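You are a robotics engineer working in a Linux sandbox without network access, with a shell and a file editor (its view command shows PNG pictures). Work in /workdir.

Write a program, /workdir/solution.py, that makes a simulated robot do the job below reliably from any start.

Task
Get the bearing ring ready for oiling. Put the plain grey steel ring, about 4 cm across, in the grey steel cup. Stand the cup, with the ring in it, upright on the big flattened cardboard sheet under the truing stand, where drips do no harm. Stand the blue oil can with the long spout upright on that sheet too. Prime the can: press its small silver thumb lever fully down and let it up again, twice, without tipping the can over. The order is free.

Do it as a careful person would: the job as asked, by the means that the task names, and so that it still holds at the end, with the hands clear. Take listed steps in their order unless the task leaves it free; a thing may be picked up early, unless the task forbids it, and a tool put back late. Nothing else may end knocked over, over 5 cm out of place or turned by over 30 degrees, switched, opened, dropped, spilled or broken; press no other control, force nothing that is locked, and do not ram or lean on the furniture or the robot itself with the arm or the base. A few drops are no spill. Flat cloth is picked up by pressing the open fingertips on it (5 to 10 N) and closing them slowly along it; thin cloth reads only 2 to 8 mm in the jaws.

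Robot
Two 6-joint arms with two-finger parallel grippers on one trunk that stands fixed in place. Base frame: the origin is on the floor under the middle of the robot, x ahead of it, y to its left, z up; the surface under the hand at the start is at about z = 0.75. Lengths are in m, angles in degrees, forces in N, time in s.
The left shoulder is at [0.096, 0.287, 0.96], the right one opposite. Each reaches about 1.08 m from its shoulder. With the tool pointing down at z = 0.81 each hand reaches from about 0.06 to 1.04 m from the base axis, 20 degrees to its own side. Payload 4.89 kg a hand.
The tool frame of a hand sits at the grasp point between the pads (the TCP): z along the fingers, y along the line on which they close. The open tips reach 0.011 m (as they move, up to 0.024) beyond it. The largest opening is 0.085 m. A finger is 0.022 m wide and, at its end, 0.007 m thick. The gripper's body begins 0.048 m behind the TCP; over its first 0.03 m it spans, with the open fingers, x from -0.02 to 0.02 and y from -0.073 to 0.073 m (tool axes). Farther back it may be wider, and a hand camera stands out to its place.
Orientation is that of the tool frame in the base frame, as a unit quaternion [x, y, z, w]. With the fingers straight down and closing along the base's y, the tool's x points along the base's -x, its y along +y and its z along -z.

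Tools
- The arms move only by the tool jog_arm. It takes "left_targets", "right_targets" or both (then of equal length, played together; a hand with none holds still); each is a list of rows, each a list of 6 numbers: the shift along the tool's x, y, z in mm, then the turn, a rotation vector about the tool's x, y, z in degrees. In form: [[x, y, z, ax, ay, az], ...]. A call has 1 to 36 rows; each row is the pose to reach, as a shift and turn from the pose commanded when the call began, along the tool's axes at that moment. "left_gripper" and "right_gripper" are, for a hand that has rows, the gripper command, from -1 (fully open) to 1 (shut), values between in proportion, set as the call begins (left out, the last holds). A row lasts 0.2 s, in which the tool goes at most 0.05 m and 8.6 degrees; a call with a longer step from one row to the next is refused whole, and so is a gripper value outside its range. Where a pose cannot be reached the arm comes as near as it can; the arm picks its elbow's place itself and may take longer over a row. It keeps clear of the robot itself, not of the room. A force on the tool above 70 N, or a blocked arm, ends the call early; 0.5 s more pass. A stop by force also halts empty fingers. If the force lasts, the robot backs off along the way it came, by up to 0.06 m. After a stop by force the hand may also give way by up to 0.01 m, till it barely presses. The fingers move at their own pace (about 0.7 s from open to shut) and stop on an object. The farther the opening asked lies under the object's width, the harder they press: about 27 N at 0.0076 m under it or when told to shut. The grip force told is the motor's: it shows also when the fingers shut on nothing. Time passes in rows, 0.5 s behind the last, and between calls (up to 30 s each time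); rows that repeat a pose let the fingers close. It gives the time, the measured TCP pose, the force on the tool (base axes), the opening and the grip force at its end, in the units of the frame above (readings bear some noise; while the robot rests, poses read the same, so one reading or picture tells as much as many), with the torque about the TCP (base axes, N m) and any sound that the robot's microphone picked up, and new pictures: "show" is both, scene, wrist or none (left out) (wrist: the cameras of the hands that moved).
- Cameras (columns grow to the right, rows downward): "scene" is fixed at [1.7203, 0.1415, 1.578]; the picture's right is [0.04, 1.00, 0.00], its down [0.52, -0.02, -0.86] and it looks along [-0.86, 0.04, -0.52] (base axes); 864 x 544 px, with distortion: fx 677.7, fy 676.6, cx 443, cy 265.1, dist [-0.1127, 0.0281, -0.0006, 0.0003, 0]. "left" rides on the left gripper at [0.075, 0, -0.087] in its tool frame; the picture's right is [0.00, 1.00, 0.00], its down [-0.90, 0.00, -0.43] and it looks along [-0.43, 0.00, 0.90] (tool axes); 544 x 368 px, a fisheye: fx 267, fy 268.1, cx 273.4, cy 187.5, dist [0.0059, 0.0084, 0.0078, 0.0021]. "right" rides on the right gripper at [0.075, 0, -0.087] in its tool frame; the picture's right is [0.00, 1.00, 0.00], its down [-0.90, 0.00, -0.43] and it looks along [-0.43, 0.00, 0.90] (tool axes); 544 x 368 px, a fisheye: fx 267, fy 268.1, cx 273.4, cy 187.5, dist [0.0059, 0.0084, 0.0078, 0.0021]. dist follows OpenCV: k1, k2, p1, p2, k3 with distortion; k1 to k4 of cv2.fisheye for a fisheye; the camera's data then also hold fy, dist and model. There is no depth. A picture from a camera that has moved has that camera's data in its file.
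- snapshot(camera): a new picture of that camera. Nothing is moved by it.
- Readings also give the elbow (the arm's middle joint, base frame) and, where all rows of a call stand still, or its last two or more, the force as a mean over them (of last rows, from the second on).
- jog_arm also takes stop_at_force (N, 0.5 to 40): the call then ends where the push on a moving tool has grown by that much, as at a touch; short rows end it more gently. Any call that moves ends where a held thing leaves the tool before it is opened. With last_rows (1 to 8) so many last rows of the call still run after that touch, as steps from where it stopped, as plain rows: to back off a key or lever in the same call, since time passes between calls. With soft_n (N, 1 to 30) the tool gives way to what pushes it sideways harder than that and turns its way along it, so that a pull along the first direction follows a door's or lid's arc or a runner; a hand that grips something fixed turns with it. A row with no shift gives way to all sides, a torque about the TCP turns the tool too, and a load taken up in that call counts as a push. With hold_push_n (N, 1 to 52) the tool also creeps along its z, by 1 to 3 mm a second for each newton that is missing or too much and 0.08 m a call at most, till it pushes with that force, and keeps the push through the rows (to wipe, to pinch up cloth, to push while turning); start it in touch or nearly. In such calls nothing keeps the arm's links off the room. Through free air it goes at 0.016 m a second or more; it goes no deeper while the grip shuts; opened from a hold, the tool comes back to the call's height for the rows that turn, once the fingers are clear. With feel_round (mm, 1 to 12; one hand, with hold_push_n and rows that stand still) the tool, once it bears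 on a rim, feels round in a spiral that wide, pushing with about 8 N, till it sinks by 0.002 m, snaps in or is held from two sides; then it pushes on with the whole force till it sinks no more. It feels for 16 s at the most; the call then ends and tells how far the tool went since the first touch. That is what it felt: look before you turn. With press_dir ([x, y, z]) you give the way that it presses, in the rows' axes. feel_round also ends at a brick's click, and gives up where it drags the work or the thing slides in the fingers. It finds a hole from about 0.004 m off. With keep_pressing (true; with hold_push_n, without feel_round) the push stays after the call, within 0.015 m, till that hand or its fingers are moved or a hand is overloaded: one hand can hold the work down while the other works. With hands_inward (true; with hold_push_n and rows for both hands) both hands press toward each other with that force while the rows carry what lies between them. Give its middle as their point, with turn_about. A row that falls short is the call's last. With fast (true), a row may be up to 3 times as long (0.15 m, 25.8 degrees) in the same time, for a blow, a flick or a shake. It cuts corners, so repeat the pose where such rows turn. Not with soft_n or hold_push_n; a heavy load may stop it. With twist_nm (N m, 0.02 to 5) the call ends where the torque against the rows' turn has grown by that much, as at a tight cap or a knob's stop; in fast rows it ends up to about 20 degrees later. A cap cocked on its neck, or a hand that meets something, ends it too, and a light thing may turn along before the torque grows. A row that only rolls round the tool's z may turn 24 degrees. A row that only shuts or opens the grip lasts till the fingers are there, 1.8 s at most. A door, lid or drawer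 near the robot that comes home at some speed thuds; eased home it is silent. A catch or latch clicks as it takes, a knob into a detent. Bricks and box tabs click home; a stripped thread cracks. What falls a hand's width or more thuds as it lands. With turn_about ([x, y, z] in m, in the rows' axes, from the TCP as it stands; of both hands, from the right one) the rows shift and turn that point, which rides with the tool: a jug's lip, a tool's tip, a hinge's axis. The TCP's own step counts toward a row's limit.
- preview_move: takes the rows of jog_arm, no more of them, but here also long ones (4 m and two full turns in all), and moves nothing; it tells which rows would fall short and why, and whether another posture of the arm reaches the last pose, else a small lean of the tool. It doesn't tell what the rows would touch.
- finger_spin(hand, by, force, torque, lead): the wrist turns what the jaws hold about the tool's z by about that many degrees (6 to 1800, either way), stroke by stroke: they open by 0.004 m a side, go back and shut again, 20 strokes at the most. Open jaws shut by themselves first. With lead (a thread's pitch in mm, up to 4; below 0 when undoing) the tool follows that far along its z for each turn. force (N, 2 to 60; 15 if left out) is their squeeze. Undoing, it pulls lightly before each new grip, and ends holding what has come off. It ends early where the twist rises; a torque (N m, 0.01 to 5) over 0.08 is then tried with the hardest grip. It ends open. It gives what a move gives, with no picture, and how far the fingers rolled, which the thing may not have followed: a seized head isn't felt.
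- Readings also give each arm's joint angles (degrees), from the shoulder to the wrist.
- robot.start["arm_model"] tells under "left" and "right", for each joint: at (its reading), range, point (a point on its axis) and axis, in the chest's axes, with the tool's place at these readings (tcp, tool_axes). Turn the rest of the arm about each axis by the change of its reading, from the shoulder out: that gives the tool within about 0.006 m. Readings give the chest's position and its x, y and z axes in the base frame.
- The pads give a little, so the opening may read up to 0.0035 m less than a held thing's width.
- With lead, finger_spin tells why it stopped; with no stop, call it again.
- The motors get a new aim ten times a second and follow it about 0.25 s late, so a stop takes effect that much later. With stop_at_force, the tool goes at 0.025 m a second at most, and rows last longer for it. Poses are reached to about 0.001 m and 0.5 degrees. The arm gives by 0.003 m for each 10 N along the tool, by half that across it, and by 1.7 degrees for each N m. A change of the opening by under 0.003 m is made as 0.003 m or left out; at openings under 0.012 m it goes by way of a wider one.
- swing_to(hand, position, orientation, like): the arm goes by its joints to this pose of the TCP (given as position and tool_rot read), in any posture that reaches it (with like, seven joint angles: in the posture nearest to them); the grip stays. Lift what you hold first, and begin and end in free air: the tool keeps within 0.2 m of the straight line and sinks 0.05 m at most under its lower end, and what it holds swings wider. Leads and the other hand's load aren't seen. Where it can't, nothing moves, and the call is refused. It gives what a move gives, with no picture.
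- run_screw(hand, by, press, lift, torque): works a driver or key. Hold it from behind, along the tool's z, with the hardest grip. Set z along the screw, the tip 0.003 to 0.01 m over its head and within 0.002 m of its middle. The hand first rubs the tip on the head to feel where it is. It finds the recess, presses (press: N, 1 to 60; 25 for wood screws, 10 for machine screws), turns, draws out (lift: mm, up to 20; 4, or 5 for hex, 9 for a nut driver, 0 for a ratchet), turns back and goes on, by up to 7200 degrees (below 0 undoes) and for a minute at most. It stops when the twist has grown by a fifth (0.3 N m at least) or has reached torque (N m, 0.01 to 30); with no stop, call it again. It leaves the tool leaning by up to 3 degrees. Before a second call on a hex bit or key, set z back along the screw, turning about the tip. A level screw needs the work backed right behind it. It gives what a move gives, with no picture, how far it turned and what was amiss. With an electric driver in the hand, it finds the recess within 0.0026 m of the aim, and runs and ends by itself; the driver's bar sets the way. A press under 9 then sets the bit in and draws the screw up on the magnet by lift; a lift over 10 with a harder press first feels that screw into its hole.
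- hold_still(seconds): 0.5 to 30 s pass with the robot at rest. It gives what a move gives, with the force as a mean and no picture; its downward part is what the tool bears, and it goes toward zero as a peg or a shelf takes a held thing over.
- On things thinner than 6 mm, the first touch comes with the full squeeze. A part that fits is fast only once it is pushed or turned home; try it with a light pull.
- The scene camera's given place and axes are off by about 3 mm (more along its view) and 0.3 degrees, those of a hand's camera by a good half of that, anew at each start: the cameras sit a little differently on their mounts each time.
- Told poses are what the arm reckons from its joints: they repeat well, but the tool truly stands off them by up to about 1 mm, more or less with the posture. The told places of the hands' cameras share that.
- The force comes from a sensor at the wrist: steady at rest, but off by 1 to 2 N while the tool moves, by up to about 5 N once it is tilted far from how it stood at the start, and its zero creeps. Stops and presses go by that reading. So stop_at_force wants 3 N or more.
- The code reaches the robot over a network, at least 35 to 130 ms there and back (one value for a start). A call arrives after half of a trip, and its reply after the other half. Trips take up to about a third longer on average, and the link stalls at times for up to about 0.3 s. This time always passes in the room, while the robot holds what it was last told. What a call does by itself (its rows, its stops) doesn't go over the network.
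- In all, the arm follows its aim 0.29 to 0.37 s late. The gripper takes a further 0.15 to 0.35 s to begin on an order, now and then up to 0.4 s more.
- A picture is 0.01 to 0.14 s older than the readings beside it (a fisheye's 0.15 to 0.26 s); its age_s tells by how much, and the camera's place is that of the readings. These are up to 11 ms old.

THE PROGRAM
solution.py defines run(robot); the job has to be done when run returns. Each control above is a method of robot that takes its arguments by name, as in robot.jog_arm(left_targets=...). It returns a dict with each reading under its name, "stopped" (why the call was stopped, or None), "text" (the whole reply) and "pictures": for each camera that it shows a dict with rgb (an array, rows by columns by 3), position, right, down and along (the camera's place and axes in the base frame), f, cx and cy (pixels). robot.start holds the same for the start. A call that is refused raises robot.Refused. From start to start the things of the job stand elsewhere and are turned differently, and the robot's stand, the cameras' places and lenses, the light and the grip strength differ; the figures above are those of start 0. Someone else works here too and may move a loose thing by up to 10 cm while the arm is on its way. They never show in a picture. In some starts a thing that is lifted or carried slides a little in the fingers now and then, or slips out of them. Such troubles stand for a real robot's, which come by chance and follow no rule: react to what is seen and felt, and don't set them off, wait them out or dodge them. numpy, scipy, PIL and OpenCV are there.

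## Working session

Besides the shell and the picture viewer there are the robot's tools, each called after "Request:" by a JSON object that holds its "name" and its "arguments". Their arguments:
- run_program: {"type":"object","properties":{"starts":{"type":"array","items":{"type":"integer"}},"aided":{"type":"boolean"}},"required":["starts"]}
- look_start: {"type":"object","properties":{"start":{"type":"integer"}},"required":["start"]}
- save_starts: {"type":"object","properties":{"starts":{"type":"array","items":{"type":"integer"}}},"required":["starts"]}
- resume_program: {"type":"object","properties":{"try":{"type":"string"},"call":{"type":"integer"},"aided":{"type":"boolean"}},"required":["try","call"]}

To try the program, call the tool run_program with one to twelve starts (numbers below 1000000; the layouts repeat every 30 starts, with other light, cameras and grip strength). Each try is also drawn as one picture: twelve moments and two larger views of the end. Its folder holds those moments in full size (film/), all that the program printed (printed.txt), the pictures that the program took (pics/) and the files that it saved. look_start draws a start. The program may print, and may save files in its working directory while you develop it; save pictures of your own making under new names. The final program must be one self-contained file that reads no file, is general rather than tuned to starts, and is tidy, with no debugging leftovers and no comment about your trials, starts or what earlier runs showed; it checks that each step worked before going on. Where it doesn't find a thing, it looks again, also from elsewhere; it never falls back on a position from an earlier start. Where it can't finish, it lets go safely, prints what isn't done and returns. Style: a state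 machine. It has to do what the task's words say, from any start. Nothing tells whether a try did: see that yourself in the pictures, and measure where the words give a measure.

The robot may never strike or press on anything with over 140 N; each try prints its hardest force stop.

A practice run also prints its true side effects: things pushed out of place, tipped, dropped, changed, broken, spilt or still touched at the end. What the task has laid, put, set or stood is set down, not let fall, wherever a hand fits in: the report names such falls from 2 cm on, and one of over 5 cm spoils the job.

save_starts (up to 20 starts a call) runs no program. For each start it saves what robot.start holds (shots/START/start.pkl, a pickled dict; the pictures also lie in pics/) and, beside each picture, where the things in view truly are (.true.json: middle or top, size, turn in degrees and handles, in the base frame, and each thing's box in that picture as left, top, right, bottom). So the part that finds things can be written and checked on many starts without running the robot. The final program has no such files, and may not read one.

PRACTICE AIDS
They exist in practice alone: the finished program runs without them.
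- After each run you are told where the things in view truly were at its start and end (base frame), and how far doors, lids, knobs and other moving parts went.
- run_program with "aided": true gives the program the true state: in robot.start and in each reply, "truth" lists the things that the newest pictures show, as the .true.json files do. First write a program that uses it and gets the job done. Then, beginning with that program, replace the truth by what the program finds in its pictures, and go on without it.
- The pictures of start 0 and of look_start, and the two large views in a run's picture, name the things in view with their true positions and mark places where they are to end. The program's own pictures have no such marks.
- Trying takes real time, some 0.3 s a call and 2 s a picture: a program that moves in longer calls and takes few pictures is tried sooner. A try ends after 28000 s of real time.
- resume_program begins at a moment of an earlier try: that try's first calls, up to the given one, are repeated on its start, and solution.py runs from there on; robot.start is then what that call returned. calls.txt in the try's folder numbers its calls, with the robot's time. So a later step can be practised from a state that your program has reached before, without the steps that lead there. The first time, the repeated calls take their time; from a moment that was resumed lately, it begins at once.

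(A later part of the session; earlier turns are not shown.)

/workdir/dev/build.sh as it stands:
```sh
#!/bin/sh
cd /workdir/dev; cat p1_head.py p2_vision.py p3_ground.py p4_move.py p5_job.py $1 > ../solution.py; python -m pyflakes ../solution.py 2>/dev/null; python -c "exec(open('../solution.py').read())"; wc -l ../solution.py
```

Request:
{"name": "run_program", "arguments": {"starts": [62,67,49], "aided": true}}

```text
start 62: the program ran to its end; ended at 358 s after 169 calls; force stops 0; side effects: none; picture: runs/021_start62/film.png
truly, at the start (base frame, m): bearing ring middle [0.421, -0.023, 0.753], turned 61.0 degrees; steel soaking cup middle [0.3, 0.112, 0.78], turned 148.0 degrees; flattened carton middle [0.834, 0.226, 0.752], turned -90.0 degrees; oil can middle [0.261, -0.245, 0.837], turned -122.0 degrees; oil can thumb lever middle [0.293, -0.194, 0.873], turned to -0.0 degrees (shut 0.0, open 22.0); left feeler screw middle [0.758, 0.319, 1.026], turned to 0.0 degrees (shut 2160.0, open -1440.0); right feeler screw middle [0.753, 0.225, 1.021], turned to -0.0 degrees (shut 2160.0, open -1440.0); spoke nipple middle [0.773, 0.27, 1.018], turned to -40.0 degrees (shut 720.0, open -900.0); thick cardboard core middle [0.599, -0.26, 0.787], turned -90.0 degrees; spoke nipple middle [0.795, 0.273, 0.98], turned to -15.0 degrees (shut 720.0, open -900.0); wrapped pink chain guard middle [0.736, -0.315, 0.813], turned -125.0 degrees; black seat pin middle [0.688, -0.288, 0.76], turned 136.0 degrees; spoke nipple middle [0.825, 0.27, 0.949], turned to -190.0 degrees (shut 720.0, open -900.0); gauge arm middle [0.828, 0.28, 0.917], turned to 0.5 degrees (shut 0.0, open 32.0); pink mudguard middle [0.735, -0.452, 0.797], turned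 -91.0 degrees; pipe wrench middle [0.751, -0.123, 0.763], turned -167.0 degrees
truly, at the end (base frame, m): bearing ring middle [0.635, 0.189, 0.761], turned 16.0 degrees; steel soaking cup middle [0.636, 0.19, 0.784], turned 143.0 degrees; flattened carton middle [0.836, 0.226, 0.752], turned -90.0 degrees; oil can middle [0.664, 0.025, 0.841], turned -2.0 degrees; oil can thumb lever middle [0.604, 0.027, 0.877], turned to -0.0 degrees (shut 0.0, open 22.0)
truly, parts that move: oil can thumb lever turns from 0 (shut) to 22 (open) degrees: -0 at the start, -0 to 22 on the way, -0 at the end; left feeler screw turns from 2160 (shut) to -1440 (open) degrees: 0 at the start, 0 to 0 on the way, 0 at the end; right feeler screw turns from 2160 (shut) to -1440 (open) degrees: -0 at the start, -0 to -0 on the way, -0 at the end; spoke nipple turns from 720 (shut) to -900 (open) degrees: -40 at the start, -40 to -40 on the way, -40 at the end; spoke nipple turns from 720 (shut) to -900 (open) degrees: -15 at the start, -15 to -15 on the way, -15 at the end; spoke nipple turns from 720 (shut) to -900 (open) degrees: -190 at the start, -190 to -190 on the way, -190 at the end; gauge arm turns from 0 (shut) to 32 (open) degrees: 0.5 at the start, 0.5 to 0.9 on the way, 0.9 at the end; spoke nipple turns from 720 (shut) to -900 (open) degrees: 0 at the start, -40 to 0 on the way, -40 at the end
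   SOUND ['heard: thud']
   SOUND ['heard: thud']
While trying to put the ring in the cup: the fingers did not get hold of it.
The ring is in the cup, the cup and the oil can stand on the sheet, and the can is primed.

start 67: the program ran to its end; ended at 339 s after 158 calls; force stops 0; side effects: none; picture: runs/021_start67/film.png
truly, at the start (base frame, m): bearing ring middle [0.37, 0.425, 0.753], turned -15.0 degrees; steel soaking cup middle [0.399, 0.222, 0.78], turned -46.0 degrees; flattened carton middle [0.984, 0.376, 0.752], turned -90.0 degrees; oil can middle [0.432, -0.043, 0.837], turned -33.0 degrees; oil can thumb lever middle [0.381, -0.01, 0.873], turned to -0.0 degrees (shut 0.0, open 22.0); left feeler screw middle [0.908, 0.469, 1.026], turned to 0.0 degrees (shut 2160.0, open -1440.0); right feeler screw middle [0.903, 0.375, 1.021], turned to -0.0 degrees (shut 2160.0, open -1440.0); purple hanger packet middle [0.847, 0.501, 0.758], turned -174.0 degrees
truly, at the end (base frame, m): bearing ring middle [0.78, 0.345, 0.761], turned -26.0 degrees; steel soaking cup middle [0.781, 0.346, 0.784], turned -50.0 degrees; flattened carton middle [0.987, 0.376, 0.752], turned -90.0 degrees; oil can middle [0.815, 0.183, 0.841], turned -2.0 degrees; oil can thumb lever middle [0.755, 0.184, 0.877], turned to -0.0 degrees (shut 0.0, open 22.0)
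truly, parts that move: oil can thumb lever turns from 0 (shut) to 22 (open) degrees: -0 at the start, -0 to 22 on the way, -0 at the end; left feeler screw turns from 2160 (shut) to -1440 (open) degrees: 0 at the start, 0 to 0 on the way, 0 at the end; right feeler screw turns from 2160 (shut) to -1440 (open) degrees: -0 at the start, -0 to -0 on the way, -0 at the end; wrench adjusting screw turns from -1440 (shut) to 1620 (open) degrees: -0 at the start, -0 to -0 on the way, -0 at the end; wrench jaw slides from -16 (shut) to 18 (open) mm: -0 at the start, -0 to -0 on the way, -0 at the end; gauge arm turns from 0 (shut) to 32 (open) degrees: 0.5 at the start, 0.5 to 1 on the way, 1 at the end; right handwheel turns from 2160 (shut) to -3240 (open) degrees: -0 at the start, -0 to -0 on the way, -0 at the end; spoke nipple turns from 720 (shut) to -900 (open) degrees: -40 at the start, -40 to -40 on the way, -40 at the end
   SOUND ['heard: thud']
   SOUND ['heard: thud']
The ring is in the cup, the cup and the oil can stand on the sheet, and the can is primed.

start 49: the program ran to its end; ended at 304 s after 146 calls; force stops 0; side effects: none; picture: runs/021_start49/film.png
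truly, at the start (base frame, m): bearing ring middle [0.42, 0.37, 0.753], turned 28.0 degrees; steel soaking cup middle [0.401, 0.072, 0.78], turned -142.0 degrees; flattened carton middle [0.834, 0.226, 0.752], turned -90.0 degrees; oil can middle [0.409, -0.18, 0.837], turned 117.0 degrees; oil can thumb lever middle [0.436, -0.233, 0.873], turned to -0.0 degrees (shut 0.0, open 22.0); spoke nipple middle [0.759, 0.272, 1.059], turned to -220.0 degrees (shut 720.0, open -900.0); left feeler screw middle [0.758, 0.319, 1.026], turned to 0.0 degrees (shut 2160.0, open -1440.0); right feeler screw middle [0.753, 0.225, 1.021], turned to -0.0 degrees (shut 2160.0, open -1440.0); spoke nipple middle [0.773, 0.27, 1.018], turned to -40.0 degrees (shut 720.0, open -900.0); thick cardboard core middle [0.599, -0.26, 0.787], turned -90.0 degrees; spoke nipple middle [0.795, 0.273, 0.98], turned to -15.0 degrees (shut 720.0, open -900.0); spoke nipple middle [0.825, 0.27, 0.949], turned to -190.0 degrees (shut 720.0, open -900.0); wrapped pink chain guard middle [0.736, -0.315, 0.813], turned -125.0 degrees; black seat pin middle [0.688, -0.288, 0.76], turned 136.0 degrees; gauge arm middle [0.828, 0.28, 0.917], turned to 0.5 degrees (shut 0.0, open 32.0); pipe wrench middle [0.751, -0.123, 0.763], turned -167.0 degrees
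truly, at the end (base frame, m): bearing ring middle [0.633, 0.188, 0.761], turned 21.0 degrees; steel soaking cup middle [0.632, 0.193, 0.784], turned -146.0 degrees; flattened carton middle [0.836, 0.226, 0.752], turned -90.0 degrees; oil can middle [0.664, 0.027, 0.841], turned -1.0 degrees; oil can thumb lever middle [0.604, 0.029, 0.877], turned to -0.0 degrees (shut 0.0, open 22.0)
truly, parts that move: oil can thumb lever turns from 0 (shut) to 22 (open) degrees: -0 at the start, -0 to 22 on the way, -0 at the end; spoke nipple turns from 720 (shut) to -900 (open) degrees: -220 at the start, -220 to -220 on the way, -220 at the end; left feeler screw turns from 2160 (shut) to -1440 (open) degrees: 0 at the start, 0 to 0 on the way, 0 at the end; right feeler screw turns from 2160 (shut) to -1440 (open) degrees: -0 at the start, -0 to -0 on the way, -0 at the end; spoke nipple turns from 720 (shut) to -900 (open) degrees: -40 at the start, -40 to -40 on the way, -40 at the end; spoke nipple turns from 720 (shut) to -900 (open) degrees: -15 at the start, -15 to -15 on the way, -15 at the end; spoke nipple turns from 720 (shut) to -900 (open) degrees: -190 at the start, -190 to -190 on the way, -190 at the end; gauge arm turns from 0 (shut) to 32 (open) degrees: 0.5 at the start, 0.5 to 1 on the way, 1 at the end
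   SOUND ['heard: thud']
   SOUND ['heard: thud']
The ring is in the cup, the cup and the oil can stand on the sheet, and the can is primed.
```

```bash
cd /workdir/runs; for d in $(ls -d 02[1-9]_start{62,67,49} | tail -3); do echo == $d; grep -E 'grasp|carry|set_down|STOP|While|check +can' $d/trace.txt | sed -E 's/\| .*(can\([^)]*\)).*/\1/' | cut -c1-130; done
```

```text
== 021_start49
[   42] grasp     can   l w0.0329 g22 [0.4184, -0.1966, 0.1112, 101.4452] can(0.419 -0.197 q0.94 h118)
[   58] carry     can   l w0.0329 g23 [0.6357, 0.0317, 0.1366, -15.7417] can(0.419 -0.197 q0.94 h118)
[   61] set_down  can   l w0.0329 g22 [0.6355, 0.0319, 0.1185, -15.7418] can(0.419 -0.197 q0.94 h118)
[   68] check     can   l w0.0853 g0 [0.6352, 0.032, 0.2304, -15.7417] can(0.637 0.028 q0.94 h-0)
[  208] grasp     ring  l w0.0325 g37 [0.4164, 0.3673, 0.0242, -0.3445] can(0.642 0.026 q0.94 h-1)
[  225] carry     ring  l w0.0325 g38 [0.4003, 0.0713, 0.1057, 0.2292] can(0.642 0.026 q0.94 h-1)
[  237] set_down  ring  l w0.0325 g38 [0.3984, 0.0692, 0.0423, -0.3437] can(0.642 0.026 q0.94 h-1)
[  269] grasp     cup   l w0.0053 g35 [0.3976, 0.1143, 0.0562, -0.2287] can(0.642 0.026 q0.94 h-1)
[  284] carry     cup   l w0.0053 g36 [0.6316, 0.2378, 0.0887, -0.2145] can(0.642 0.026 q0.94 h-1)
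[  287] set_down  cup   l w0.0053 g36 [0.6315, 0.2379, 0.0599, -0.2214] can(0.642 0.026 q0.94 h-1)
== 021_start62
[   44] grasp     can   l w0.0341 g24 [0.2701, -0.2299, 0.1106, -121.6904] can(0.270 -0.230 q0.94 h-122)
[   67] carry     can   l w0.0341 g24 [0.6362, 0.0285, 0.1361, 0.0] can(0.270 -0.230 q0.94 h-122)
[   69] set_down  can   l w0.0341 g24 [0.6369, 0.0286, 0.1186, 0.0] can(0.270 -0.230 q0.94 h-122)
[   77] check     can   l w0.0848 g0 [0.6358, 0.0287, 0.2299, 0.0] can(0.639 0.028 q0.94 h-2)
While trying to put the ring in the cup: the fingers did not get hold of it.
[  222] grasp     ring  l w0.0000 g33 [0.4191, -0.0224, 0.024, 0.0002] can(0.643 0.026 q0.94 h-2)
[  260] grasp     ring  l w0.0324 g41 [0.4962, -0.0208, 0.024, 0.0007] can(0.643 0.026 q0.94 h-2)
[  275] carry     ring  l w0.0320 g41 [0.3014, 0.1095, 0.105, 0.0018] can(0.643 0.026 q0.94 h-2)
[  287] set_down  ring  l w0.0320 g41 [0.2986, 0.1122, 0.0407, -0.0003] can(0.643 0.026 q0.94 h-2)
[  320] grasp     cup   l w0.0052 g38 [0.2967, 0.158, 0.0559, -0.1432] can(0.643 0.026 q0.94 h-2)
[  338] carry     cup   l w0.0056 g39 [0.6361, 0.2341, 0.0872, -0.014] can(0.643 0.026 q0.94 h-2)
[  341] set_down  cup   l w0.0052 g38 [0.6363, 0.2343, 0.06, -0.0144] can(0.643 0.026 q0.94 h-2)
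== 021_start67
[   42] grasp     can   l w0.0341 g18 [0.4163, -0.0365, 0.1108, -33.2447] can(0.416 -0.036 q0.92 h-33)
[   64] carry     can   l w0.0341 g18 [0.7844, 0.1837, 0.1358, 0.2287] can(0.416 -0.036 q0.92 h-33)
[   66] set_down  can   l w0.0341 g18 [0.7847, 0.1837, 0.1182, 0.229] can(0.416 -0.036 q0.92 h-33)
[   74] check     can   l w0.0848 g0 [0.7838, 0.1837, 0.2302, 0.2287] can(0.786 0.182 q0.94 h-2)
[  237] grasp     ring  l w0.0325 g36 [0.3683, 0.4225, 0.0242, 0.1146] can(0.793 0.181 q0.94 h-2)
[  251] carry     ring  l w0.0325 g36 [0.3964, 0.2207, 0.1054, 0.0] can(0.793 0.181 q0.94 h-2)
[  263] set_down  ring  l w0.0325 g35 [0.3962, 0.2203, 0.0404, 0.0007] can(0.793 0.181 q0.94 h-2)
[  297] grasp     cup   l w0.0044 g33 [0.3971, 0.2651, 0.0559, 0.0855] can(0.793 0.181 q0.94 h-2)
[  318] carry     cup   l w0.0039 g32 [0.7807, 0.3898, 0.0876, -0.0071] can(0.793 0.181 q0.94 h-2)
[  321] set_down  cup   l w0.0039 g32 [0.7806, 0.3899, 0.0609, -0.0071] can(0.793 0.181 q0.94 h-2)
```

```bash
cd /workdir/dev; ./build.sh; awk 'length>120{print FILENAME": "FNR": "length}' ../solution.py; cp ../solution.py final_v5.py; md5sum ../solution.py
```

```text
962 ../solution.py
27bf0b27deaa6000eb38cd81850bfb47  ../solution.py
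```

Request:
{"name": "run_program", "arguments": {"starts": [72,73,74,75,76,77,78,79,80,81,82,83]}}

```text
start 72: the program ran to its end; ended at 314 s after 146 calls; force stops 0; side effects: none; picture: runs/022_start72/film.png
truly, at the start (base frame, m): bearing ring middle [0.246, 0.276, 0.753], turned -175.0 degrees; steel soaking cup middle [0.411, 0.192, 0.78], turned 101.0 degrees; flattened carton middle [0.834, 0.227, 0.752], turned -90.0 degrees; oil can middle [0.377, -0.125, 0.837], turned 84.0 degrees; oil can thumb lever middle [0.372, -0.185, 0.873], turned to -0.0 degrees (shut 0.0, open 22.0); left feeler screw middle [0.758, 0.319, 1.026], turned to 0.0 degrees (shut 2160.0, open -1440.0); spoke nipple middle [0.776, 0.263, 1.185], turned to -270.0 degrees (shut 720.0, open -900.0); right feeler screw middle [0.753, 0.225, 1.021], turned to -0.0 degrees (shut 2160.0, open -1440.0); spoke nipple middle [0.8, 0.263, 1.221], turned to -60.0 degrees (shut 720.0, open -900.0); spoke nipple middle [0.831, 0.256, 1.251], turned to -360.0 degrees (shut 720.0, open -900.0); gauge arm middle [0.828, 0.281, 0.917], turned to 0.5 degrees (shut 0.0, open 32.0); purple hanger packet middle [0.697, 0.351, 0.758], turned -174.0 degrees; spoke nipple middle [0.869, 0.256, 1.273], turned to -35.0 degrees (shut 720.0, open -900.0); thick cardboard core middle [0.599, -0.26, 0.787], turned -90.0 degrees; left handwheel middle [0.957, 0.41, 1.105], turned to 0.0 degrees (shut 540.0, open -5400.0); left axle cup middle [0.953, 0.336, 1.101], slid to 0.0 (shut 0.003, open -0.03)
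truly, at the end (base frame, m): steel soaking cup middle [0.633, 0.19, 0.784], turned 102.0 degrees; flattened carton middle [0.836, 0.226, 0.752], turned -90.0 degrees; oil can middle [0.662, 0.025, 0.841], turned -1.0 degrees; oil can thumb lever middle [0.602, 0.026, 0.877], turned to -0.0 degrees (shut 0.0, open 22.0)
truly, parts that move: oil can thumb lever turns from 0 (shut) to 22 (open) degrees: -0 at the start, -0 to 22 on the way, -0 at the end; left feeler screw turns from 2160 (shut) to -1440 (open) degrees: 0 at the start, 0 to 0 on the way, 0 at the end; spoke nipple turns from 720 (shut) to -900 (open) degrees: -270 at the start, -270 to -270 on the way, -270 at the end; right feeler screw turns from 2160 (shut) to -1440 (open) degrees: -0 at the start, -0 to -0 on the way, -0 at the end; spoke nipple turns from 720 (shut) to -900 (open) degrees: -60 at the start, -60 to -60 on the way, -60 at the end; spoke nipple turns from 720 (shut) to -900 (open) degrees: -360 at the start, -360 to -360 on the way, -360 at the end; gauge arm turns from 0 (shut) to 32 (open) degrees: 0.5 at the start, 0.5 to 0.9 on the way, 0.9 at the end; spoke nipple turns from 720 (shut) to -900 (open) degrees: -35 at the start, -35 to -35 on the way, -35 at the end
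The ring is in the cup, the cup and the oil can stand on the sheet, and the can is primed.

start 73: the program ran to its end; ended at 367 s after 167 calls; force stops 0; side effects: none; picture: runs/022_start73/film.png
truly, at the start (base frame, m): bearing ring middle [0.443, 0.045, 0.753], turned -9.0 degrees; steel soaking cup middle [0.296, 0.129, 0.78], turned -144.0 degrees; flattened carton middle [0.834, 0.327, 0.752], turned -90.0 degrees; oil can middle [0.37, -0.045, 0.837], turned -8.0 degrees; oil can thumb lever middle [0.31, -0.037, 0.873], turned to -0.0 degrees (shut 0.0, open 22.0); spoke nipple middle [0.755, 0.368, 1.102], turned to -75.0 degrees (shut 720.0, open -900.0); right feeler screw middle [0.753, 0.325, 1.021], turned to -0.0 degrees (shut 2160.0, open -1440.0); spoke nipple middle [0.759, 0.372, 1.059], turned to -220.0 degrees (shut 720.0, open -900.0); left feeler screw middle [0.758, 0.419, 1.026], turned to 0.0 degrees (shut 2160.0, open -1440.0); spoke nipple middle [0.772, 0.37, 1.018], turned to -40.0 degrees (shut 720.0, open -900.0); spoke nipple middle [0.776, 0.363, 1.185], turned to -270.0 degrees (shut 720.0, open -900.0); spoke nipple middle [0.8, 0.363, 1.221], turned to -60.0 degrees (shut 720.0, open -900.0); gauge arm middle [0.828, 0.381, 0.917], turned to 0.5 degrees (shut 0.0, open 32.0); thick cardboard core middle [0.599, -0.16, 0.787], turned -90.0 degrees; purple hanger packet middle [0.697, 0.451, 0.758], turned -174.0 degrees; spoke nipple middle [0.534, -0.321, 0.809], turned to 0.0 degrees (shut 720.0, open -900.0)
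truly, at the end (base frame, m): bearing ring middle [0.634, 0.288, 0.761], turned 40.0 degrees; steel soaking cup middle [0.635, 0.29, 0.784], turned -145.0 degrees; flattened carton middle [0.836, 0.326, 0.752], turned -90.0 degrees; oil can middle [0.663, 0.128, 0.841], turned -1.0 degrees; oil can thumb lever middle [0.603, 0.129, 0.877], turned to -0.0 degrees (shut 0.0, open 22.0)
truly, parts that move: oil can thumb lever turns from 0 (shut) to 22 (open) degrees: -0 at the start, -0 to 22 on the way, -0 at the end; spoke nipple turns from 720 (shut) to -900 (open) degrees: -75 at the start, -75 to -75 on the way, -75 at the end; right feeler screw turns from 2160 (shut) to -1440 (open) degrees: -0 at the start, -0 to -0 on the way, -0 at the end; spoke nipple turns from 720 (shut) to -900 (open) degrees: -220 at the start, -220 to -220 on the way, -220 at the end; left feeler screw turns from 2160 (shut) to -1440 (open) degrees: 0 at the start, 0 to 0 on the way, 0 at the end; spoke nipple turns from 720 (shut) to -900 (open) degrees: -40 at the start, -40 to -40 on the way, -40 at the end; spoke nipple turns from 720 (shut) to -900 (open) degrees: -270 at the start, -270 to -270 on the way, -270 at the end; spoke nipple turns from 720 (shut) to -900 (open) degrees: -60 at the start, -60 to -60 on the way, -60 at the end
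While trying to put the ring in the cup: it is not where it was seen before.
While trying to put the ring in the cup: the ring has to be looked for again.
The ring is in the cup, the cup and the oil can stand on the sheet, and the can is primed.

start 74: the program ran to its end; ended at 360 s after 173 calls; force stops 0; side effects: none; picture: runs/022_start74/film.png
truly, at the start (base frame, m): bearing ring middle [0.257, 0.114, 0.753], turned 117.0 degrees; steel soaking cup middle [0.392, 0.04, 0.78], turned 17.0 degrees; flattened carton middle [0.834, 0.226, 0.752], turned -90.0 degrees; oil can middle [0.378, -0.198, 0.837], turned 75.0 degrees; oil can thumb lever middle [0.362, -0.256, 0.873], turned to -0.0 degrees (shut 0.0, open 22.0); right feeler screw middle [0.753, 0.225, 1.021], turned to -0.0 degrees (shut 2160.0, open -1440.0); left feeler screw middle [0.758, 0.319, 1.026], turned to 0.0 degrees (shut 2160.0, open -1440.0); thick cardboard core middle [0.599, -0.26, 0.787], turned -90.0 degrees; wrapped pink chain guard middle [0.736, -0.315, 0.813], turned -125.0 degrees; spoke nipple middle [0.795, 0.273, 0.98], turned to -15.0 degrees (shut 720.0, open -900.0); black seat pin middle [0.688, -0.288, 0.76], turned 136.0 degrees; pink mudguard middle [0.735, -0.452, 0.797], turned -91.0 degrees; spoke nipple middle [0.832, 0.256, 1.251], turned to -360.0 degrees (shut 720.0, open -900.0); spoke nipple middle [0.825, 0.27, 0.949], turned to -190.0 degrees (shut 720.0, open -900.0); spoke nipple middle [0.479, -0.488, 0.812], turned to 0.0 degrees (shut 720.0, open -900.0); gauge arm middle [0.828, 0.28, 0.917], turned to 0.5 degrees (shut 0.0, open 32.0)
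truly, at the end (base frame, m): bearing ring middle [0.63, 0.184, 0.761], turned 155.0 degrees; steel soaking cup middle [0.632, 0.186, 0.784], turned 18.0 degrees; flattened carton middle [0.836, 0.226, 0.752], turned -90.0 degrees; oil can middle [0.657, 0.021, 0.841], turned -4.0 degrees; oil can thumb lever middle [0.597, 0.025, 0.877], turned to -0.0 degrees (shut 0.0, open 22.0)
truly, parts that move: oil can thumb lever turns from 0 (shut) to 22 (open) degrees: -0 at the start, -0 to 22 on the way, -0 at the end; right feeler screw turns from 2160 (shut) to -1440 (open) degrees: -0 at the start, -0 to -0 on the way, -0 at the end; left feeler screw turns from 2160 (shut) to -1440 (open) degrees: 0 at the start, 0 to 0 on the way, 0 at the end; spoke nipple turns from 720 (shut) to -900 (open) degrees: -15 at the start, -15 to -15 on the way, -15 at the end; spoke nipple turns from 720 (shut) to -900 (open) degrees: -360 at the start, -360 to -360 on the way, -360 at the end; spoke nipple turns from 720 (shut) to -900 (open) degrees: -190 at the start, -190 to -190 on the way, -190 at the end; spoke nipple turns from 720 (shut) to -900 (open) degrees: 0 at the start, 0 to 0 on the way, 0 at the end; gauge arm turns from 0 (shut) to 32 (open) degrees: 0.5 at the start, 0.5 to 1.2 on the way, 1.2 at the end
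While trying to stand the oil can on the sheet: it slipped out of the fingers.
The ring is in the cup, the cup and the oil can stand on the sheet, and the can is primed.

start 75: the program ran to its end; ended at 346 s after 164 calls; force stops 0; side effects: none; picture: runs/022_start75/film.png
truly, at the start (base frame, m): bearing ring middle [0.492, 0.328, 0.753], turned -175.0 degrees; steel soaking cup middle [0.519, 0.163, 0.78], turned 122.0 degrees; flattened carton middle [0.934, 0.277, 0.752], turned -90.0 degrees; oil can middle [0.364, -0.21, 0.837], turned 109.0 degrees; oil can thumb lever middle [0.384, -0.267, 0.873], turned to -0.0 degrees (shut 0.0, open 22.0); right feeler screw middle [0.853, 0.275, 1.021], turned to -0.0 degrees (shut 2160.0, open -1440.0); left feeler screw middle [0.858, 0.369, 1.026], turned to 0.0 degrees (shut 2160.0, open -1440.0); gauge arm middle [0.928, 0.331, 0.917], turned to 0.5 degrees (shut 0.0, open 32.0)
truly, at the end (base frame, m): bearing ring middle [0.732, 0.241, 0.761], turned 164.0 degrees; steel soaking cup middle [0.732, 0.241, 0.784], turned 121.0 degrees; flattened carton middle [0.936, 0.277, 0.752], turned -90.0 degrees; oil can middle [0.755, 0.079, 0.841], turned 0.0 degrees; oil can thumb lever middle [0.695, 0.079, 0.877], turned to -0.0 degrees (shut 0.0, open 22.0)
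truly, parts that move: oil can thumb lever turns from 0 (shut) to 22 (open) degrees: -0 at the start, -0 to 22 on the way, -0 at the end; right feeler screw turns from 2160 (shut) to -1440 (open) degrees: -0 at the start, -0 to -0 on the way, -0 at the end; left feeler screw turns from 2160 (shut) to -1440 (open) degrees: 0 at the start, 0 to 0 on the way, 0 at the end; gauge arm turns from 0 (shut) to 32 (open) degrees: 0.5 at the start, 0.5 to 0.8 on the way, 0.8 at the end; spoke nipple turns from 720 (shut) to -900 (open) degrees: 0 at the start, 0 to 0 on the way, 0 at the end; spoke nipple turns from 720 (shut) to -900 (open) degrees: 0 at the start, 0 to 0 on the way, 0 at the end; spoke nipple turns from 720 (shut) to -900 (open) degrees: 0 at the start, 0 to 0 on the way, 0 at the end; spoke nipple turns from 720 (shut) to -900 (open) degrees: 0 at the start, 0 to 0 on the way, 0 at the end
While trying to put the ring in the cup: the fingers did not get hold of it.
The ring is in the cup, the cup and the oil can stand on the sheet, and the can is primed.

start 76: the program ran to its end; ended at 307 s after 143 calls; force stops 0; side effects: none; picture: runs/022_start76/film.png
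truly, at the start (base frame, m): bearing ring middle [0.368, 0.338, 0.753], turned -137.0 degrees; steel soaking cup middle [0.471, 0.133, 0.78], turned -171.0 degrees; flattened carton middle [0.884, 0.326, 0.752], turned -90.0 degrees; oil can middle [0.417, -0.104, 0.837], turned 107.0 degrees; oil can thumb lever middle [0.434, -0.161, 0.873], turned to -0.0 degrees (shut 0.0, open 22.0); left feeler screw middle [0.808, 0.419, 1.026], turned to 0.0 degrees (shut 2160.0, open -1440.0); spoke nipple middle [0.809, 0.372, 1.059], turned to -220.0 degrees (shut 720.0, open -900.0); right feeler screw middle [0.803, 0.325, 1.021], turned to -0.0 degrees (shut 2160.0, open -1440.0); thick cardboard core middle [0.649, -0.16, 0.787], turned -90.0 degrees; spoke nipple middle [0.826, 0.363, 1.185], turned to -270.0 degrees (shut 720.0, open -900.0); spoke nipple middle [0.845, 0.373, 0.98], turned to -15.0 degrees (shut 720.0, open -900.0); spoke nipple middle [0.85, 0.363, 1.221], turned to -60.0 degrees (shut 720.0, open -900.0); purple hanger packet middle [0.747, 0.451, 0.758], turned -174.0 degrees; wrapped pink chain guard middle [0.786, -0.215, 0.813], turned -125.0 degrees; gauge arm middle [0.878, 0.38, 0.917], turned to 0.5 degrees (shut 0.0, open 32.0); black seat pin middle [0.738, -0.188, 0.76], turned 136.0 degrees
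truly, at the end (base frame, m): bearing ring middle [0.683, 0.294, 0.761], turned -139.0 degrees; steel soaking cup middle [0.685, 0.293, 0.784], turned -168.0 degrees; flattened carton middle [0.886, 0.326, 0.752], turned -90.0 degrees; oil can middle [0.712, 0.131, 0.841], turned 0.0 degrees; oil can thumb lever middle [0.652, 0.132, 0.877], turned to -0.0 degrees (shut 0.0, open 22.0)
truly, parts that move: oil can thumb lever turns from 0 (shut) to 22 (open) degrees: -0 at the start, -0 to 22 on the way, -0 at the end; left feeler screw turns from 2160 (shut) to -1440 (open) degrees: 0 at the start, 0 to 0 on the way, 0 at the end; spoke nipple turns from 720 (shut) to -900 (open) degrees: -220 at the start, -220 to -220 on the way, -220 at the end; right feeler screw turns from 2160 (shut) to -1440 (open) degrees: -0 at the start, -0 to -0 on the way, -0 at the end; spoke nipple turns from 720 (shut) to -900 (open) degrees: -270 at the start, -270 to -270 on the way, -270 at the end; spoke nipple turns from 720 (shut) to -900 (open) degrees: -15 at the start, -15 to -15 on the way, -15 at the end; spoke nipple turns from 720 (shut) to -900 (open) degrees: -60 at the start, -60 to -60 on the way, -60 at the end; gauge arm turns from 0 (shut) to 32 (open) degrees: 0.5 at the start, 0.5 to 0.9 on the way, 0.9 at the end
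The ring is in the cup, the cup and the oil can stand on the sheet, and the can is primed.

start 77: the program ran to its end; ended at 311 s after 150 calls; force stops 0; side effects: none; picture: runs/022_start77/film.png
truly, at the start (base frame, m): bearing ring middle [0.538, 0.186, 0.753], turned 72.0 degrees; steel soaking cup middle [0.421, 0.123, 0.78], turned 149.0 degrees; flattened carton middle [0.934, 0.126, 0.752], turned -90.0 degrees; oil can middle [0.48, -0.219, 0.837], turned 83.0 degrees; oil can thumb lever middle [0.472, -0.279, 0.873], turned to -0.0 degrees (shut 0.0, open 22.0); left feeler screw middle [0.858, 0.219, 1.026], turned to 0.0 degrees (shut 2160.0, open -1440.0); spoke nipple middle [0.855, 0.167, 1.102], turned to -75.0 degrees (shut 720.0, open -900.0); spoke nipple middle [0.859, 0.172, 1.059], turned to -220.0 degrees (shut 720.0, open -900.0); spoke nipple middle [0.876, 0.163, 1.185], turned to -270.0 degrees (shut 720.0, open -900.0); right feeler screw middle [0.853, 0.125, 1.021], turned to -0.0 degrees (shut 2160.0, open -1440.0); spoke nipple middle [0.9, 0.163, 1.221], turned to -60.0 degrees (shut 720.0, open -900.0); gauge arm middle [0.928, 0.18, 0.917], turned to 0.5 degrees (shut 0.0, open 32.0); spoke nipple middle [0.932, 0.156, 1.251], turned to -360.0 degrees (shut 720.0, open -900.0); purple hanger packet middle [0.797, 0.251, 0.758], turned -174.0 degrees; left handwheel middle [1.057, 0.31, 1.105], turned to 0.0 degrees (shut 540.0, open -5400.0); spoke nipple middle [0.969, 0.156, 1.273], turned to -35.0 degrees (shut 720.0, open -900.0)
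truly, at the end (base frame, m): bearing ring middle [0.731, 0.091, 0.761], turned 72.0 degrees; steel soaking cup middle [0.732, 0.09, 0.784], turned 151.0 degrees; flattened carton middle [0.936, 0.126, 0.752], turned -90.0 degrees; oil can middle [0.757, -0.076, 0.841], turned 0.0 degrees; oil can thumb lever middle [0.697, -0.076, 0.877], turned to -0.0 degrees (shut 0.0, open 22.0)
truly, parts that move: oil can thumb lever turns from 0 (shut) to 22 (open) degrees: -0 at the start, -0 to 22 on the way, -0 at the end; left feeler screw turns from 2160 (shut) to -1440 (open) degrees: 0 at the start, 0 to 0 on the way, 0 at the end; spoke nipple turns from 720 (shut) to -900 (open) degrees: -75 at the start, -75 to -75 on the way, -75 at the end; spoke nipple turns from 720 (shut) to -900 (open) degrees: -220 at the start, -220 to -220 on the way, -220 at the end; spoke nipple turns from 720 (shut) to -900 (open) degrees: -270 at the start, -270 to -270 on the way, -270 at the end; right feeler screw turns from 2160 (shut) to -1440 (open) degrees: -0 at the start, -0 to -0 on the way, -0 at the end; spoke nipple turns from 720 (shut) to -900 (open) degrees: -60 at the start, -60 to -60 on the way, -60 at the end; gauge arm turns from 0 (shut) to 32 (open) degrees: 0.5 at the start, 0.5 to 0.9 on the way, 0.9 at the end
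The ring is in the cup, the cup and the oil can stand on the sheet, and the can is primed.

start 78: the program ran to its end; ended at 310 s after 147 calls; force stops 0; side effects: none; picture: runs/022_start78/film.png
truly, at the start (base frame, m): bearing ring middle [0.6, 0.344, 0.753], turned -142.0 degrees; steel soaking cup middle [0.417, 0.265, 0.78], turned -121.0 degrees; flattened carton middle [0.984, 0.326, 0.752], turned -90.0 degrees; oil can middle [0.451, -0.026, 0.837], turned 39.0 degrees; oil can thumb lever middle [0.404, -0.063, 0.873], turned to -0.0 degrees (shut 0.0, open 22.0); left feeler screw middle [0.908, 0.419, 1.026], turned to 0.0 degrees (shut 2160.0, open -1440.0); right feeler screw middle [0.903, 0.325, 1.021], turned to -0.0 degrees (shut 2160.0, open -1440.0); spoke nipple middle [0.926, 0.363, 1.185], turned to -270.0 degrees (shut 720.0, open -900.0); spoke nipple middle [0.95, 0.363, 1.221], turned to -60.0 degrees (shut 720.0, open -900.0); purple hanger packet middle [0.847, 0.451, 0.758], turned -174.0 degrees; spoke nipple middle [0.982, 0.356, 1.251], turned to -360.0 degrees (shut 720.0, open -900.0); gauge arm middle [0.978, 0.38, 0.917], turned to 0.5 degrees (shut 0.0, open 32.0); thick cardboard core middle [0.749, -0.16, 0.787], turned -90.0 degrees
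truly, at the end (base frame, m): bearing ring middle [0.781, 0.294, 0.761], turned -146.0 degrees; steel soaking cup middle [0.781, 0.294, 0.784], turned -124.0 degrees; flattened carton middle [0.986, 0.326, 0.752], turned -90.0 degrees; oil can middle [0.81, 0.131, 0.841], turned -1.0 degrees; oil can thumb lever middle [0.749, 0.132, 0.877], turned to -0.0 degrees (shut 0.0, open 22.0)
truly, parts that move: oil can thumb lever turns from 0 (shut) to 22 (open) degrees: -0 at the start, -0 to 22 on the way, -0 at the end; left feeler screw turns from 2160 (shut) to -1440 (open) degrees: 0 at the start, 0 to 0 on the way, 0 at the end; right feeler screw turns from 2160 (shut) to -1440 (open) degrees: -0 at the start, -0 to -0 on the way, -0 at the end; spoke nipple turns from 720 (shut) to -900 (open) degrees: -270 at the start, -270 to -270 on the way, -270 at the end; spoke nipple turns from 720 (shut) to -900 (open) degrees: -60 at the start, -60 to -60 on the way, -60 at the end; spoke nipple turns from 720 (shut) to -900 (open) degrees: -360 at the start, -360 to -360 on the way, -360 at the end; gauge arm turns from 0 (shut) to 32 (open) degrees: 0.5 at the start, 0.5 to 1 on the way, 1 at the end; spoke nipple turns from 720 (shut) to -900 (open) degrees: 0 at the start, -270 to 0 on the way, -270 at the end
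The ring is in the cup, the cup and the oil can stand on the sheet, and the can is primed.

start 79: the program ran to its end; ended at 324 s after 161 calls; force stops 0; side effects: none; picture: runs/022_start79/film.png
truly, at the start (base frame, m): bearing ring middle [0.42, 0.37, 0.753], turned 28.0 degrees; steel soaking cup middle [0.401, 0.072, 0.78], turned -142.0 degrees; flattened carton middle [0.834, 0.226, 0.752], turned -90.0 degrees; oil can middle [0.409, -0.18, 0.837], turned 117.0 degrees; oil can thumb lever middle [0.436, -0.233, 0.873], turned to -0.0 degrees (shut 0.0, open 22.0); spoke nipple middle [0.755, 0.267, 1.102], turned to -75.0 degrees (shut 720.0, open -900.0); spoke nipple middle [0.759, 0.272, 1.059], turned to -220.0 degrees (shut 720.0, open -900.0); left feeler screw middle [0.758, 0.319, 1.026], turned to 0.0 degrees (shut 2160.0, open -1440.0); right feeler screw middle [0.753, 0.225, 1.021], turned to -0.0 degrees (shut 2160.0, open -1440.0); spoke nipple middle [0.773, 0.27, 1.018], turned to -40.0 degrees (shut 720.0, open -900.0); thick cardboard core middle [0.599, -0.26, 0.787], turned -90.0 degrees; pipe wrench middle [0.751, -0.123, 0.763], turned -167.0 degrees; wrapped pink chain guard middle [0.736, -0.315, 0.813], turned -125.0 degrees; black seat pin middle [0.688, -0.288, 0.76], turned 136.0 degrees; gauge arm middle [0.828, 0.28, 0.917], turned to 0.5 degrees (shut 0.0, open 32.0); wrench adjusting screw middle [0.833, -0.091, 0.768], turned to -0.0 degrees (shut -1440.0, open 1620.0)
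truly, at the end (base frame, m): bearing ring middle [0.631, 0.188, 0.761], turned 43.0 degrees; steel soaking cup middle [0.632, 0.189, 0.784], turned -141.0 degrees; flattened carton middle [0.836, 0.226, 0.752], turned -90.0 degrees; oil can middle [0.652, 0.027, 0.841], turned -1.0 degrees; oil can thumb lever middle [0.592, 0.028, 0.877], turned to -0.0 degrees (shut 0.0, open 22.0)
truly, parts that move: oil can thumb lever turns from 0 (shut) to 22 (open) degrees: -0 at the start, -0 to 22 on the way, -0 at the end; spoke nipple turns from 720 (shut) to -900 (open) degrees: -75 at the start, -75 to -75 on the way, -75 at the end; spoke nipple turns from 720 (shut) to -900 (open) degrees: -220 at the start, -220 to -220 on the way, -220 at the end; left feeler screw turns from 2160 (shut) to -1440 (open) degrees: 0 at the start, 0 to 0 on the way, 0 at the end; right feeler screw turns from 2160 (shut) to -1440 (open) degrees: -0 at the start, -0 to -0 on the way, -0 at the end; spoke nipple turns from 720 (shut) to -900 (open) degrees: -40 at the start, -40 to -40 on the way, -40 at the end; gauge arm turns from 0 (shut) to 32 (open) degrees: 0.5 at the start, 0.5 to 0.9 on the way, 0.9 at the end; wrench adjusting screw turns from -1440 (shut) to 1620 (open) degrees: -0 at the start, -0 to -0 on the way, -0 at the end
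While trying to put the ring in the cup: it is not where it was seen before.
While trying to put the ring in the cup: it is not where it was seen before.
The ring is in the cup, the cup and the oil can stand on the sheet, and the can is primed.

start 80: the program ran to its end; ended at 321 s after 152 calls; force stops 0; side effects: none; picture: runs/022_start80/film.png
truly, at the start (base frame, m): bearing ring middle [0.32, 0.3, 0.753], turned 38.0 degrees; steel soaking cup middle [0.463, 0.364, 0.78], turned 44.0 degrees; flattened carton middle [0.884, 0.376, 0.752], turned -90.0 degrees; oil can middle [0.442, 0.087, 0.837], turned -98.0 degrees; oil can thumb lever middle [0.45, 0.147, 0.873], turned to -0.0 degrees (shut 0.0, open 22.0); left feeler screw middle [0.808, 0.469, 1.026], turned to 0.0 degrees (shut 2160.0, open -1440.0); right feeler screw middle [0.803, 0.375, 1.021], turned to -0.0 degrees (shut 2160.0, open -1440.0); purple hanger packet middle [0.747, 0.501, 0.758], turned -174.0 degrees; gauge arm middle [0.878, 0.43, 0.917], turned to 0.5 degrees (shut 0.0, open 32.0); thick cardboard core middle [0.649, -0.11, 0.787], turned -90.0 degrees; 20 inch knobbly tyre middle [0.605, 0.955, 0.876], turned -60.0 degrees
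truly, at the end (base frame, m): bearing ring middle [0.684, 0.335, 0.761], turned 35.0 degrees; steel soaking cup middle [0.687, 0.337, 0.784], turned 46.0 degrees; flattened carton middle [0.887, 0.376, 0.752], turned -90.0 degrees; oil can middle [0.712, 0.175, 0.841], turned 1.0 degrees; oil can thumb lever middle [0.652, 0.174, 0.877], turned to -0.0 degrees (shut 0.0, open 22.0)
truly, parts that move: oil can thumb lever turns from 0 (shut) to 22 (open) degrees: -0 at the start, -0 to 22 on the way, -0 at the end; left feeler screw turns from 2160 (shut) to -1440 (open) degrees: 0 at the start, 0 to 0 on the way, 0 at the end; right feeler screw turns from 2160 (shut) to -1440 (open) degrees: -0 at the start, -0 to -0 on the way, -0 at the end; gauge arm turns from 0 (shut) to 32 (open) degrees: 0.5 at the start, 0.5 to 1.1 on the way, 1.1 at the end; spoke nipple turns from 720 (shut) to -900 (open) degrees: 0 at the start, -220 to 0 on the way, -220 at the end; spoke nipple turns from 720 (shut) to -900 (open) degrees: -75 at the start, -75 to -75 on the way, -75 at the end; spoke nipple turns from 720 (shut) to -900 (open) degrees: -220 at the start, -220 to -220 on the way, -220 at the end; wrench adjusting screw turns from -1440 (shut) to 1620 (open) degrees: -0 at the start, -0 to -0 on the way, -0 at the end
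The ring is in the cup, the cup and the oil can stand on the sheet, and the can is primed.

start 81: the program ran to its end; ended at 343 s after 161 calls; force stops 0; side effects: none; picture: runs/022_start81/film.png
truly, at the start (base frame, m): bearing ring middle [0.284, 0.006, 0.753], turned -140.0 degrees; steel soaking cup middle [0.443, -0.17, 0.78], turned -43.0 degrees; flattened carton middle [0.884, 0.176, 0.752], turned -90.0 degrees; oil can middle [0.376, 0.013, 0.837], turned 90.0 degrees; oil can thumb lever middle [0.376, -0.047, 0.873], turned to -0.0 degrees (shut 0.0, open 22.0); thick cardboard core middle [0.649, -0.31, 0.787], turned -90.0 degrees; wrapped pink chain guard middle [0.786, -0.365, 0.813], turned -125.0 degrees; right feeler screw middle [0.803, 0.175, 1.021], turned to -0.0 degrees (shut 2160.0, open -1440.0); black seat pin middle [0.738, -0.338, 0.76], turned 136.0 degrees; left feeler screw middle [0.808, 0.269, 1.026], turned to 0.0 degrees (shut 2160.0, open -1440.0); spoke nipple middle [0.584, -0.472, 0.809], turned to 0.0 degrees (shut 720.0, open -900.0); spoke nipple middle [0.825, -0.474, 0.819], turned to -0.0 degrees (shut 720.0, open -900.0); pink mudguard middle [0.785, -0.502, 0.797], turned -91.0 degrees; spoke nipple middle [0.553, -0.502, 0.807], turned to 0.0 degrees (shut 720.0, open -900.0); pipe wrench middle [0.801, -0.173, 0.763], turned -167.0 degrees; spoke nipple middle [0.845, 0.223, 0.98], turned to -15.0 degrees (shut 720.0, open -900.0)
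truly, at the end (base frame, m): bearing ring middle [0.684, 0.147, 0.761], turned -129.0 degrees; steel soaking cup middle [0.684, 0.145, 0.784], turned -43.0 degrees; flattened carton middle [0.885, 0.176, 0.752], turned -90.0 degrees; oil can middle [0.706, -0.016, 0.841], turned 0.0 degrees; oil can thumb lever middle [0.645, -0.016, 0.877], turned to -0.0 degrees (shut 0.0, open 22.0)
truly, parts that move: oil can thumb lever turns from 0 (shut) to 22 (open) degrees: -0 at the start, -0 to 22 on the way, -0 at the end; right feeler screw turns from 2160 (shut) to -1440 (open) degrees: -0 at the start, -0 to -0 on the way, -0 at the end; left feeler screw turns from 2160 (shut) to -1440 (open) degrees: 0 at the start, 0 to 0 on the way, 0 at the end; spoke nipple turns from 720 (shut) to -900 (open) degrees: 0 at the start, 0 to 0 on the way, 0 at the end; spoke nipple turns from 720 (shut) to -900 (open) degrees: -0 at the start, -0 to -0 on the way, -0 at the end; spoke nipple turns from 720 (shut) to -900 (open) degrees: 0 at the start, 0 to 0 on the way, 0 at the end; spoke nipple turns from 720 (shut) to -900 (open) degrees: -15 at the start, -15 to -15 on the way, -15 at the end; spoke nipple turns from 720 (shut) to -900 (open) degrees: 0 at the start, 0 to 0 on the way, 0 at the end
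While trying to put the ring in the cup: the fingers did not get hold of it.
The ring is in the cup, the cup and the oil can stand on the sheet, and the can is primed.

start 82: the program ran to its end; ended at 306 s after 145 calls; force stops 0; side effects: none; picture: runs/022_start82/film.png
truly, at the start (base frame, m): bearing ring middle [0.293, 0.265, 0.753], turned 116.0 degrees; steel soaking cup middle [0.441, 0.284, 0.78], turned -12.0 degrees; flattened carton middle [0.834, 0.227, 0.752], turned -90.0 degrees; oil can middle [0.287, -0.229, 0.837], turned -93.0 degrees; oil can thumb lever middle [0.291, -0.169, 0.873], turned to -0.0 degrees (shut 0.0, open 22.0); spoke nipple middle [0.755, 0.268, 1.102], turned to -75.0 degrees (shut 720.0, open -900.0); spoke nipple middle [0.761, 0.269, 1.145], turned to -20.0 degrees (shut 720.0, open -900.0); left feeler screw middle [0.758, 0.319, 1.026], turned to 0.0 degrees (shut 2160.0, open -1440.0); spoke nipple middle [0.759, 0.272, 1.059], turned to -220.0 degrees (shut 720.0, open -900.0); spoke nipple middle [0.772, 0.27, 1.018], turned to -40.0 degrees (shut 720.0, open -900.0); right feeler screw middle [0.753, 0.225, 1.021], turned to -0.0 degrees (shut 2160.0, open -1440.0); gauge arm middle [0.828, 0.281, 0.917], turned to 0.5 degrees (shut 0.0, open 32.0); thick cardboard core middle [0.599, -0.26, 0.787], turned -90.0 degrees; left axle cup middle [0.953, 0.336, 1.101], slid to 0.0 (shut 0.003, open -0.03); left handwheel middle [0.957, 0.41, 1.105], turned to 0.0 degrees (shut 540.0, open -5400.0); spoke nipple middle [0.91, 0.25, 1.286], turned to -270.0 degrees (shut 720.0, open -900.0)
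truly, at the end (base frame, m): bearing ring middle [0.638, 0.199, 0.761], turned 113.0 degrees; steel soaking cup middle [0.636, 0.197, 0.784], turned -16.0 degrees; flattened carton middle [0.836, 0.226, 0.752], turned -90.0 degrees; oil can middle [0.665, 0.034, 0.841], turned 1.0 degrees; oil can thumb lever middle [0.605, 0.033, 0.877], turned to -0.0 degrees (shut 0.0, open 22.0)
truly, parts that move: oil can thumb lever turns from 0 (shut) to 22 (open) degrees: -0 at the start, -0 to 22 on the way, -0 at the end; spoke nipple turns from 720 (shut) to -900 (open) degrees: -75 at the start, -75 to -75 on the way, -75 at the end; spoke nipple turns from 720 (shut) to -900 (open) degrees: -20 at the start, -20 to -20 on the way, -20 at the end; left feeler screw turns from 2160 (shut) to -1440 (open) degrees: 0 at the start, 0 to 0 on the way, 0 at the end; spoke nipple turns from 720 (shut) to -900 (open) degrees: -220 at the start, -220 to -220 on the way, -220 at the end; spoke nipple turns from 720 (shut) to -900 (open) degrees: -40 at the start, -40 to -40 on the way, -40 at the end; right feeler screw turns from 2160 (shut) to -1440 (open) degrees: -0 at the start, -0 to -0 on the way, -0 at the end; gauge arm turns from 0 (shut) to 32 (open) degrees: 0.5 at the start, 0.5 to 0.8 on the way, 0.8 at the end
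The ring is in the cup, the cup and the oil can stand on the sheet, and the can is primed.

start 83: the program ran to its end; ended at 409 s after 195 calls; force stops 0; side effects: none; picture: runs/022_start83/film.png
truly, at the start (base frame, m): bearing ring middle [0.438, 0.029, 0.753], turned 59.0 degrees; steel soaking cup middle [0.331, -0.085, 0.78], turned -95.0 degrees; flattened carton middle [0.884, 0.176, 0.752], turned -90.0 degrees; oil can middle [0.388, -0.244, 0.837], turned -4.0 degrees; oil can thumb lever middle [0.328, -0.24, 0.873], turned to -0.0 degrees (shut 0.0, open 22.0); spoke nipple middle [0.805, 0.217, 1.102], turned to -75.0 degrees (shut 720.0, open -900.0); right feeler screw middle [0.803, 0.175, 1.021], turned to -0.0 degrees (shut 2160.0, open -1440.0); spoke nipple middle [0.809, 0.222, 1.059], turned to -220.0 degrees (shut 720.0, open -900.0); spoke nipple middle [0.811, 0.218, 1.145], turned to -20.0 degrees (shut 720.0, open -900.0); left feeler screw middle [0.808, 0.269, 1.026], turned to 0.0 degrees (shut 2160.0, open -1440.0); spoke nipple middle [0.826, 0.213, 1.185], turned to -270.0 degrees (shut 720.0, open -900.0); spoke nipple middle [0.85, 0.213, 1.221], turned to -60.0 degrees (shut 720.0, open -900.0); thick cardboard core middle [0.649, -0.31, 0.787], turned -90.0 degrees; gauge arm middle [0.878, 0.23, 0.917], turned to 0.5 degrees (shut 0.0, open 32.0); spoke nipple middle [0.882, 0.206, 1.251], turned to -360.0 degrees (shut 720.0, open -900.0); purple hanger packet middle [0.747, 0.301, 0.758], turned -174.0 degrees
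truly, at the end (base frame, m): bearing ring middle [0.68, 0.146, 0.761], turned 22.0 degrees; steel soaking cup middle [0.68, 0.145, 0.784], turned -98.0 degrees; flattened carton middle [0.887, 0.176, 0.752], turned -90.0 degrees; oil can middle [0.712, -0.02, 0.841], turned -1.0 degrees; oil can thumb lever middle [0.652, -0.019, 0.877], turned to -0.0 degrees (shut 0.0, open 22.0)
truly, parts that move: oil can thumb lever turns from 0 (shut) to 22 (open) degrees: -0 at the start, -0 to 22 on the way, -0 at the end; spoke nipple turns from 720 (shut) to -900 (open) degrees: -75 at the start, -75 to -75 on the way, -75 at the end; right feeler screw turns from 2160 (shut) to -1440 (open) degrees: -0 at the start, -0 to -0 on the way, -0 at the end; spoke nipple turns from 720 (shut) to -900 (open) degrees: -220 at the start, -220 to -220 on the way, -220 at the end; spoke nipple turns from 720 (shut) to -900 (open) degrees: -20 at the start, -20 to -20 on the way, -20 at the end; left feeler screw turns from 2160 (shut) to -1440 (open) degrees: 0 at the start, 0 to 0 on the way, 0 at the end; spoke nipple turns from 720 (shut) to -900 (open) degrees: -270 at the start, -270 to -270 on the way, -270 at the end; spoke nipple turns from 720 (shut) to -900 (open) degrees: -60 at the start, -60 to -60 on the way, -60 at the end
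While trying to stand the oil can on the sheet: it slipped out of the fingers.
While trying to put the ring in the cup: it slipped out of the fingers.
The ring is in the cup, the cup and the oil can stand on the sheet, and the can is primed.
```

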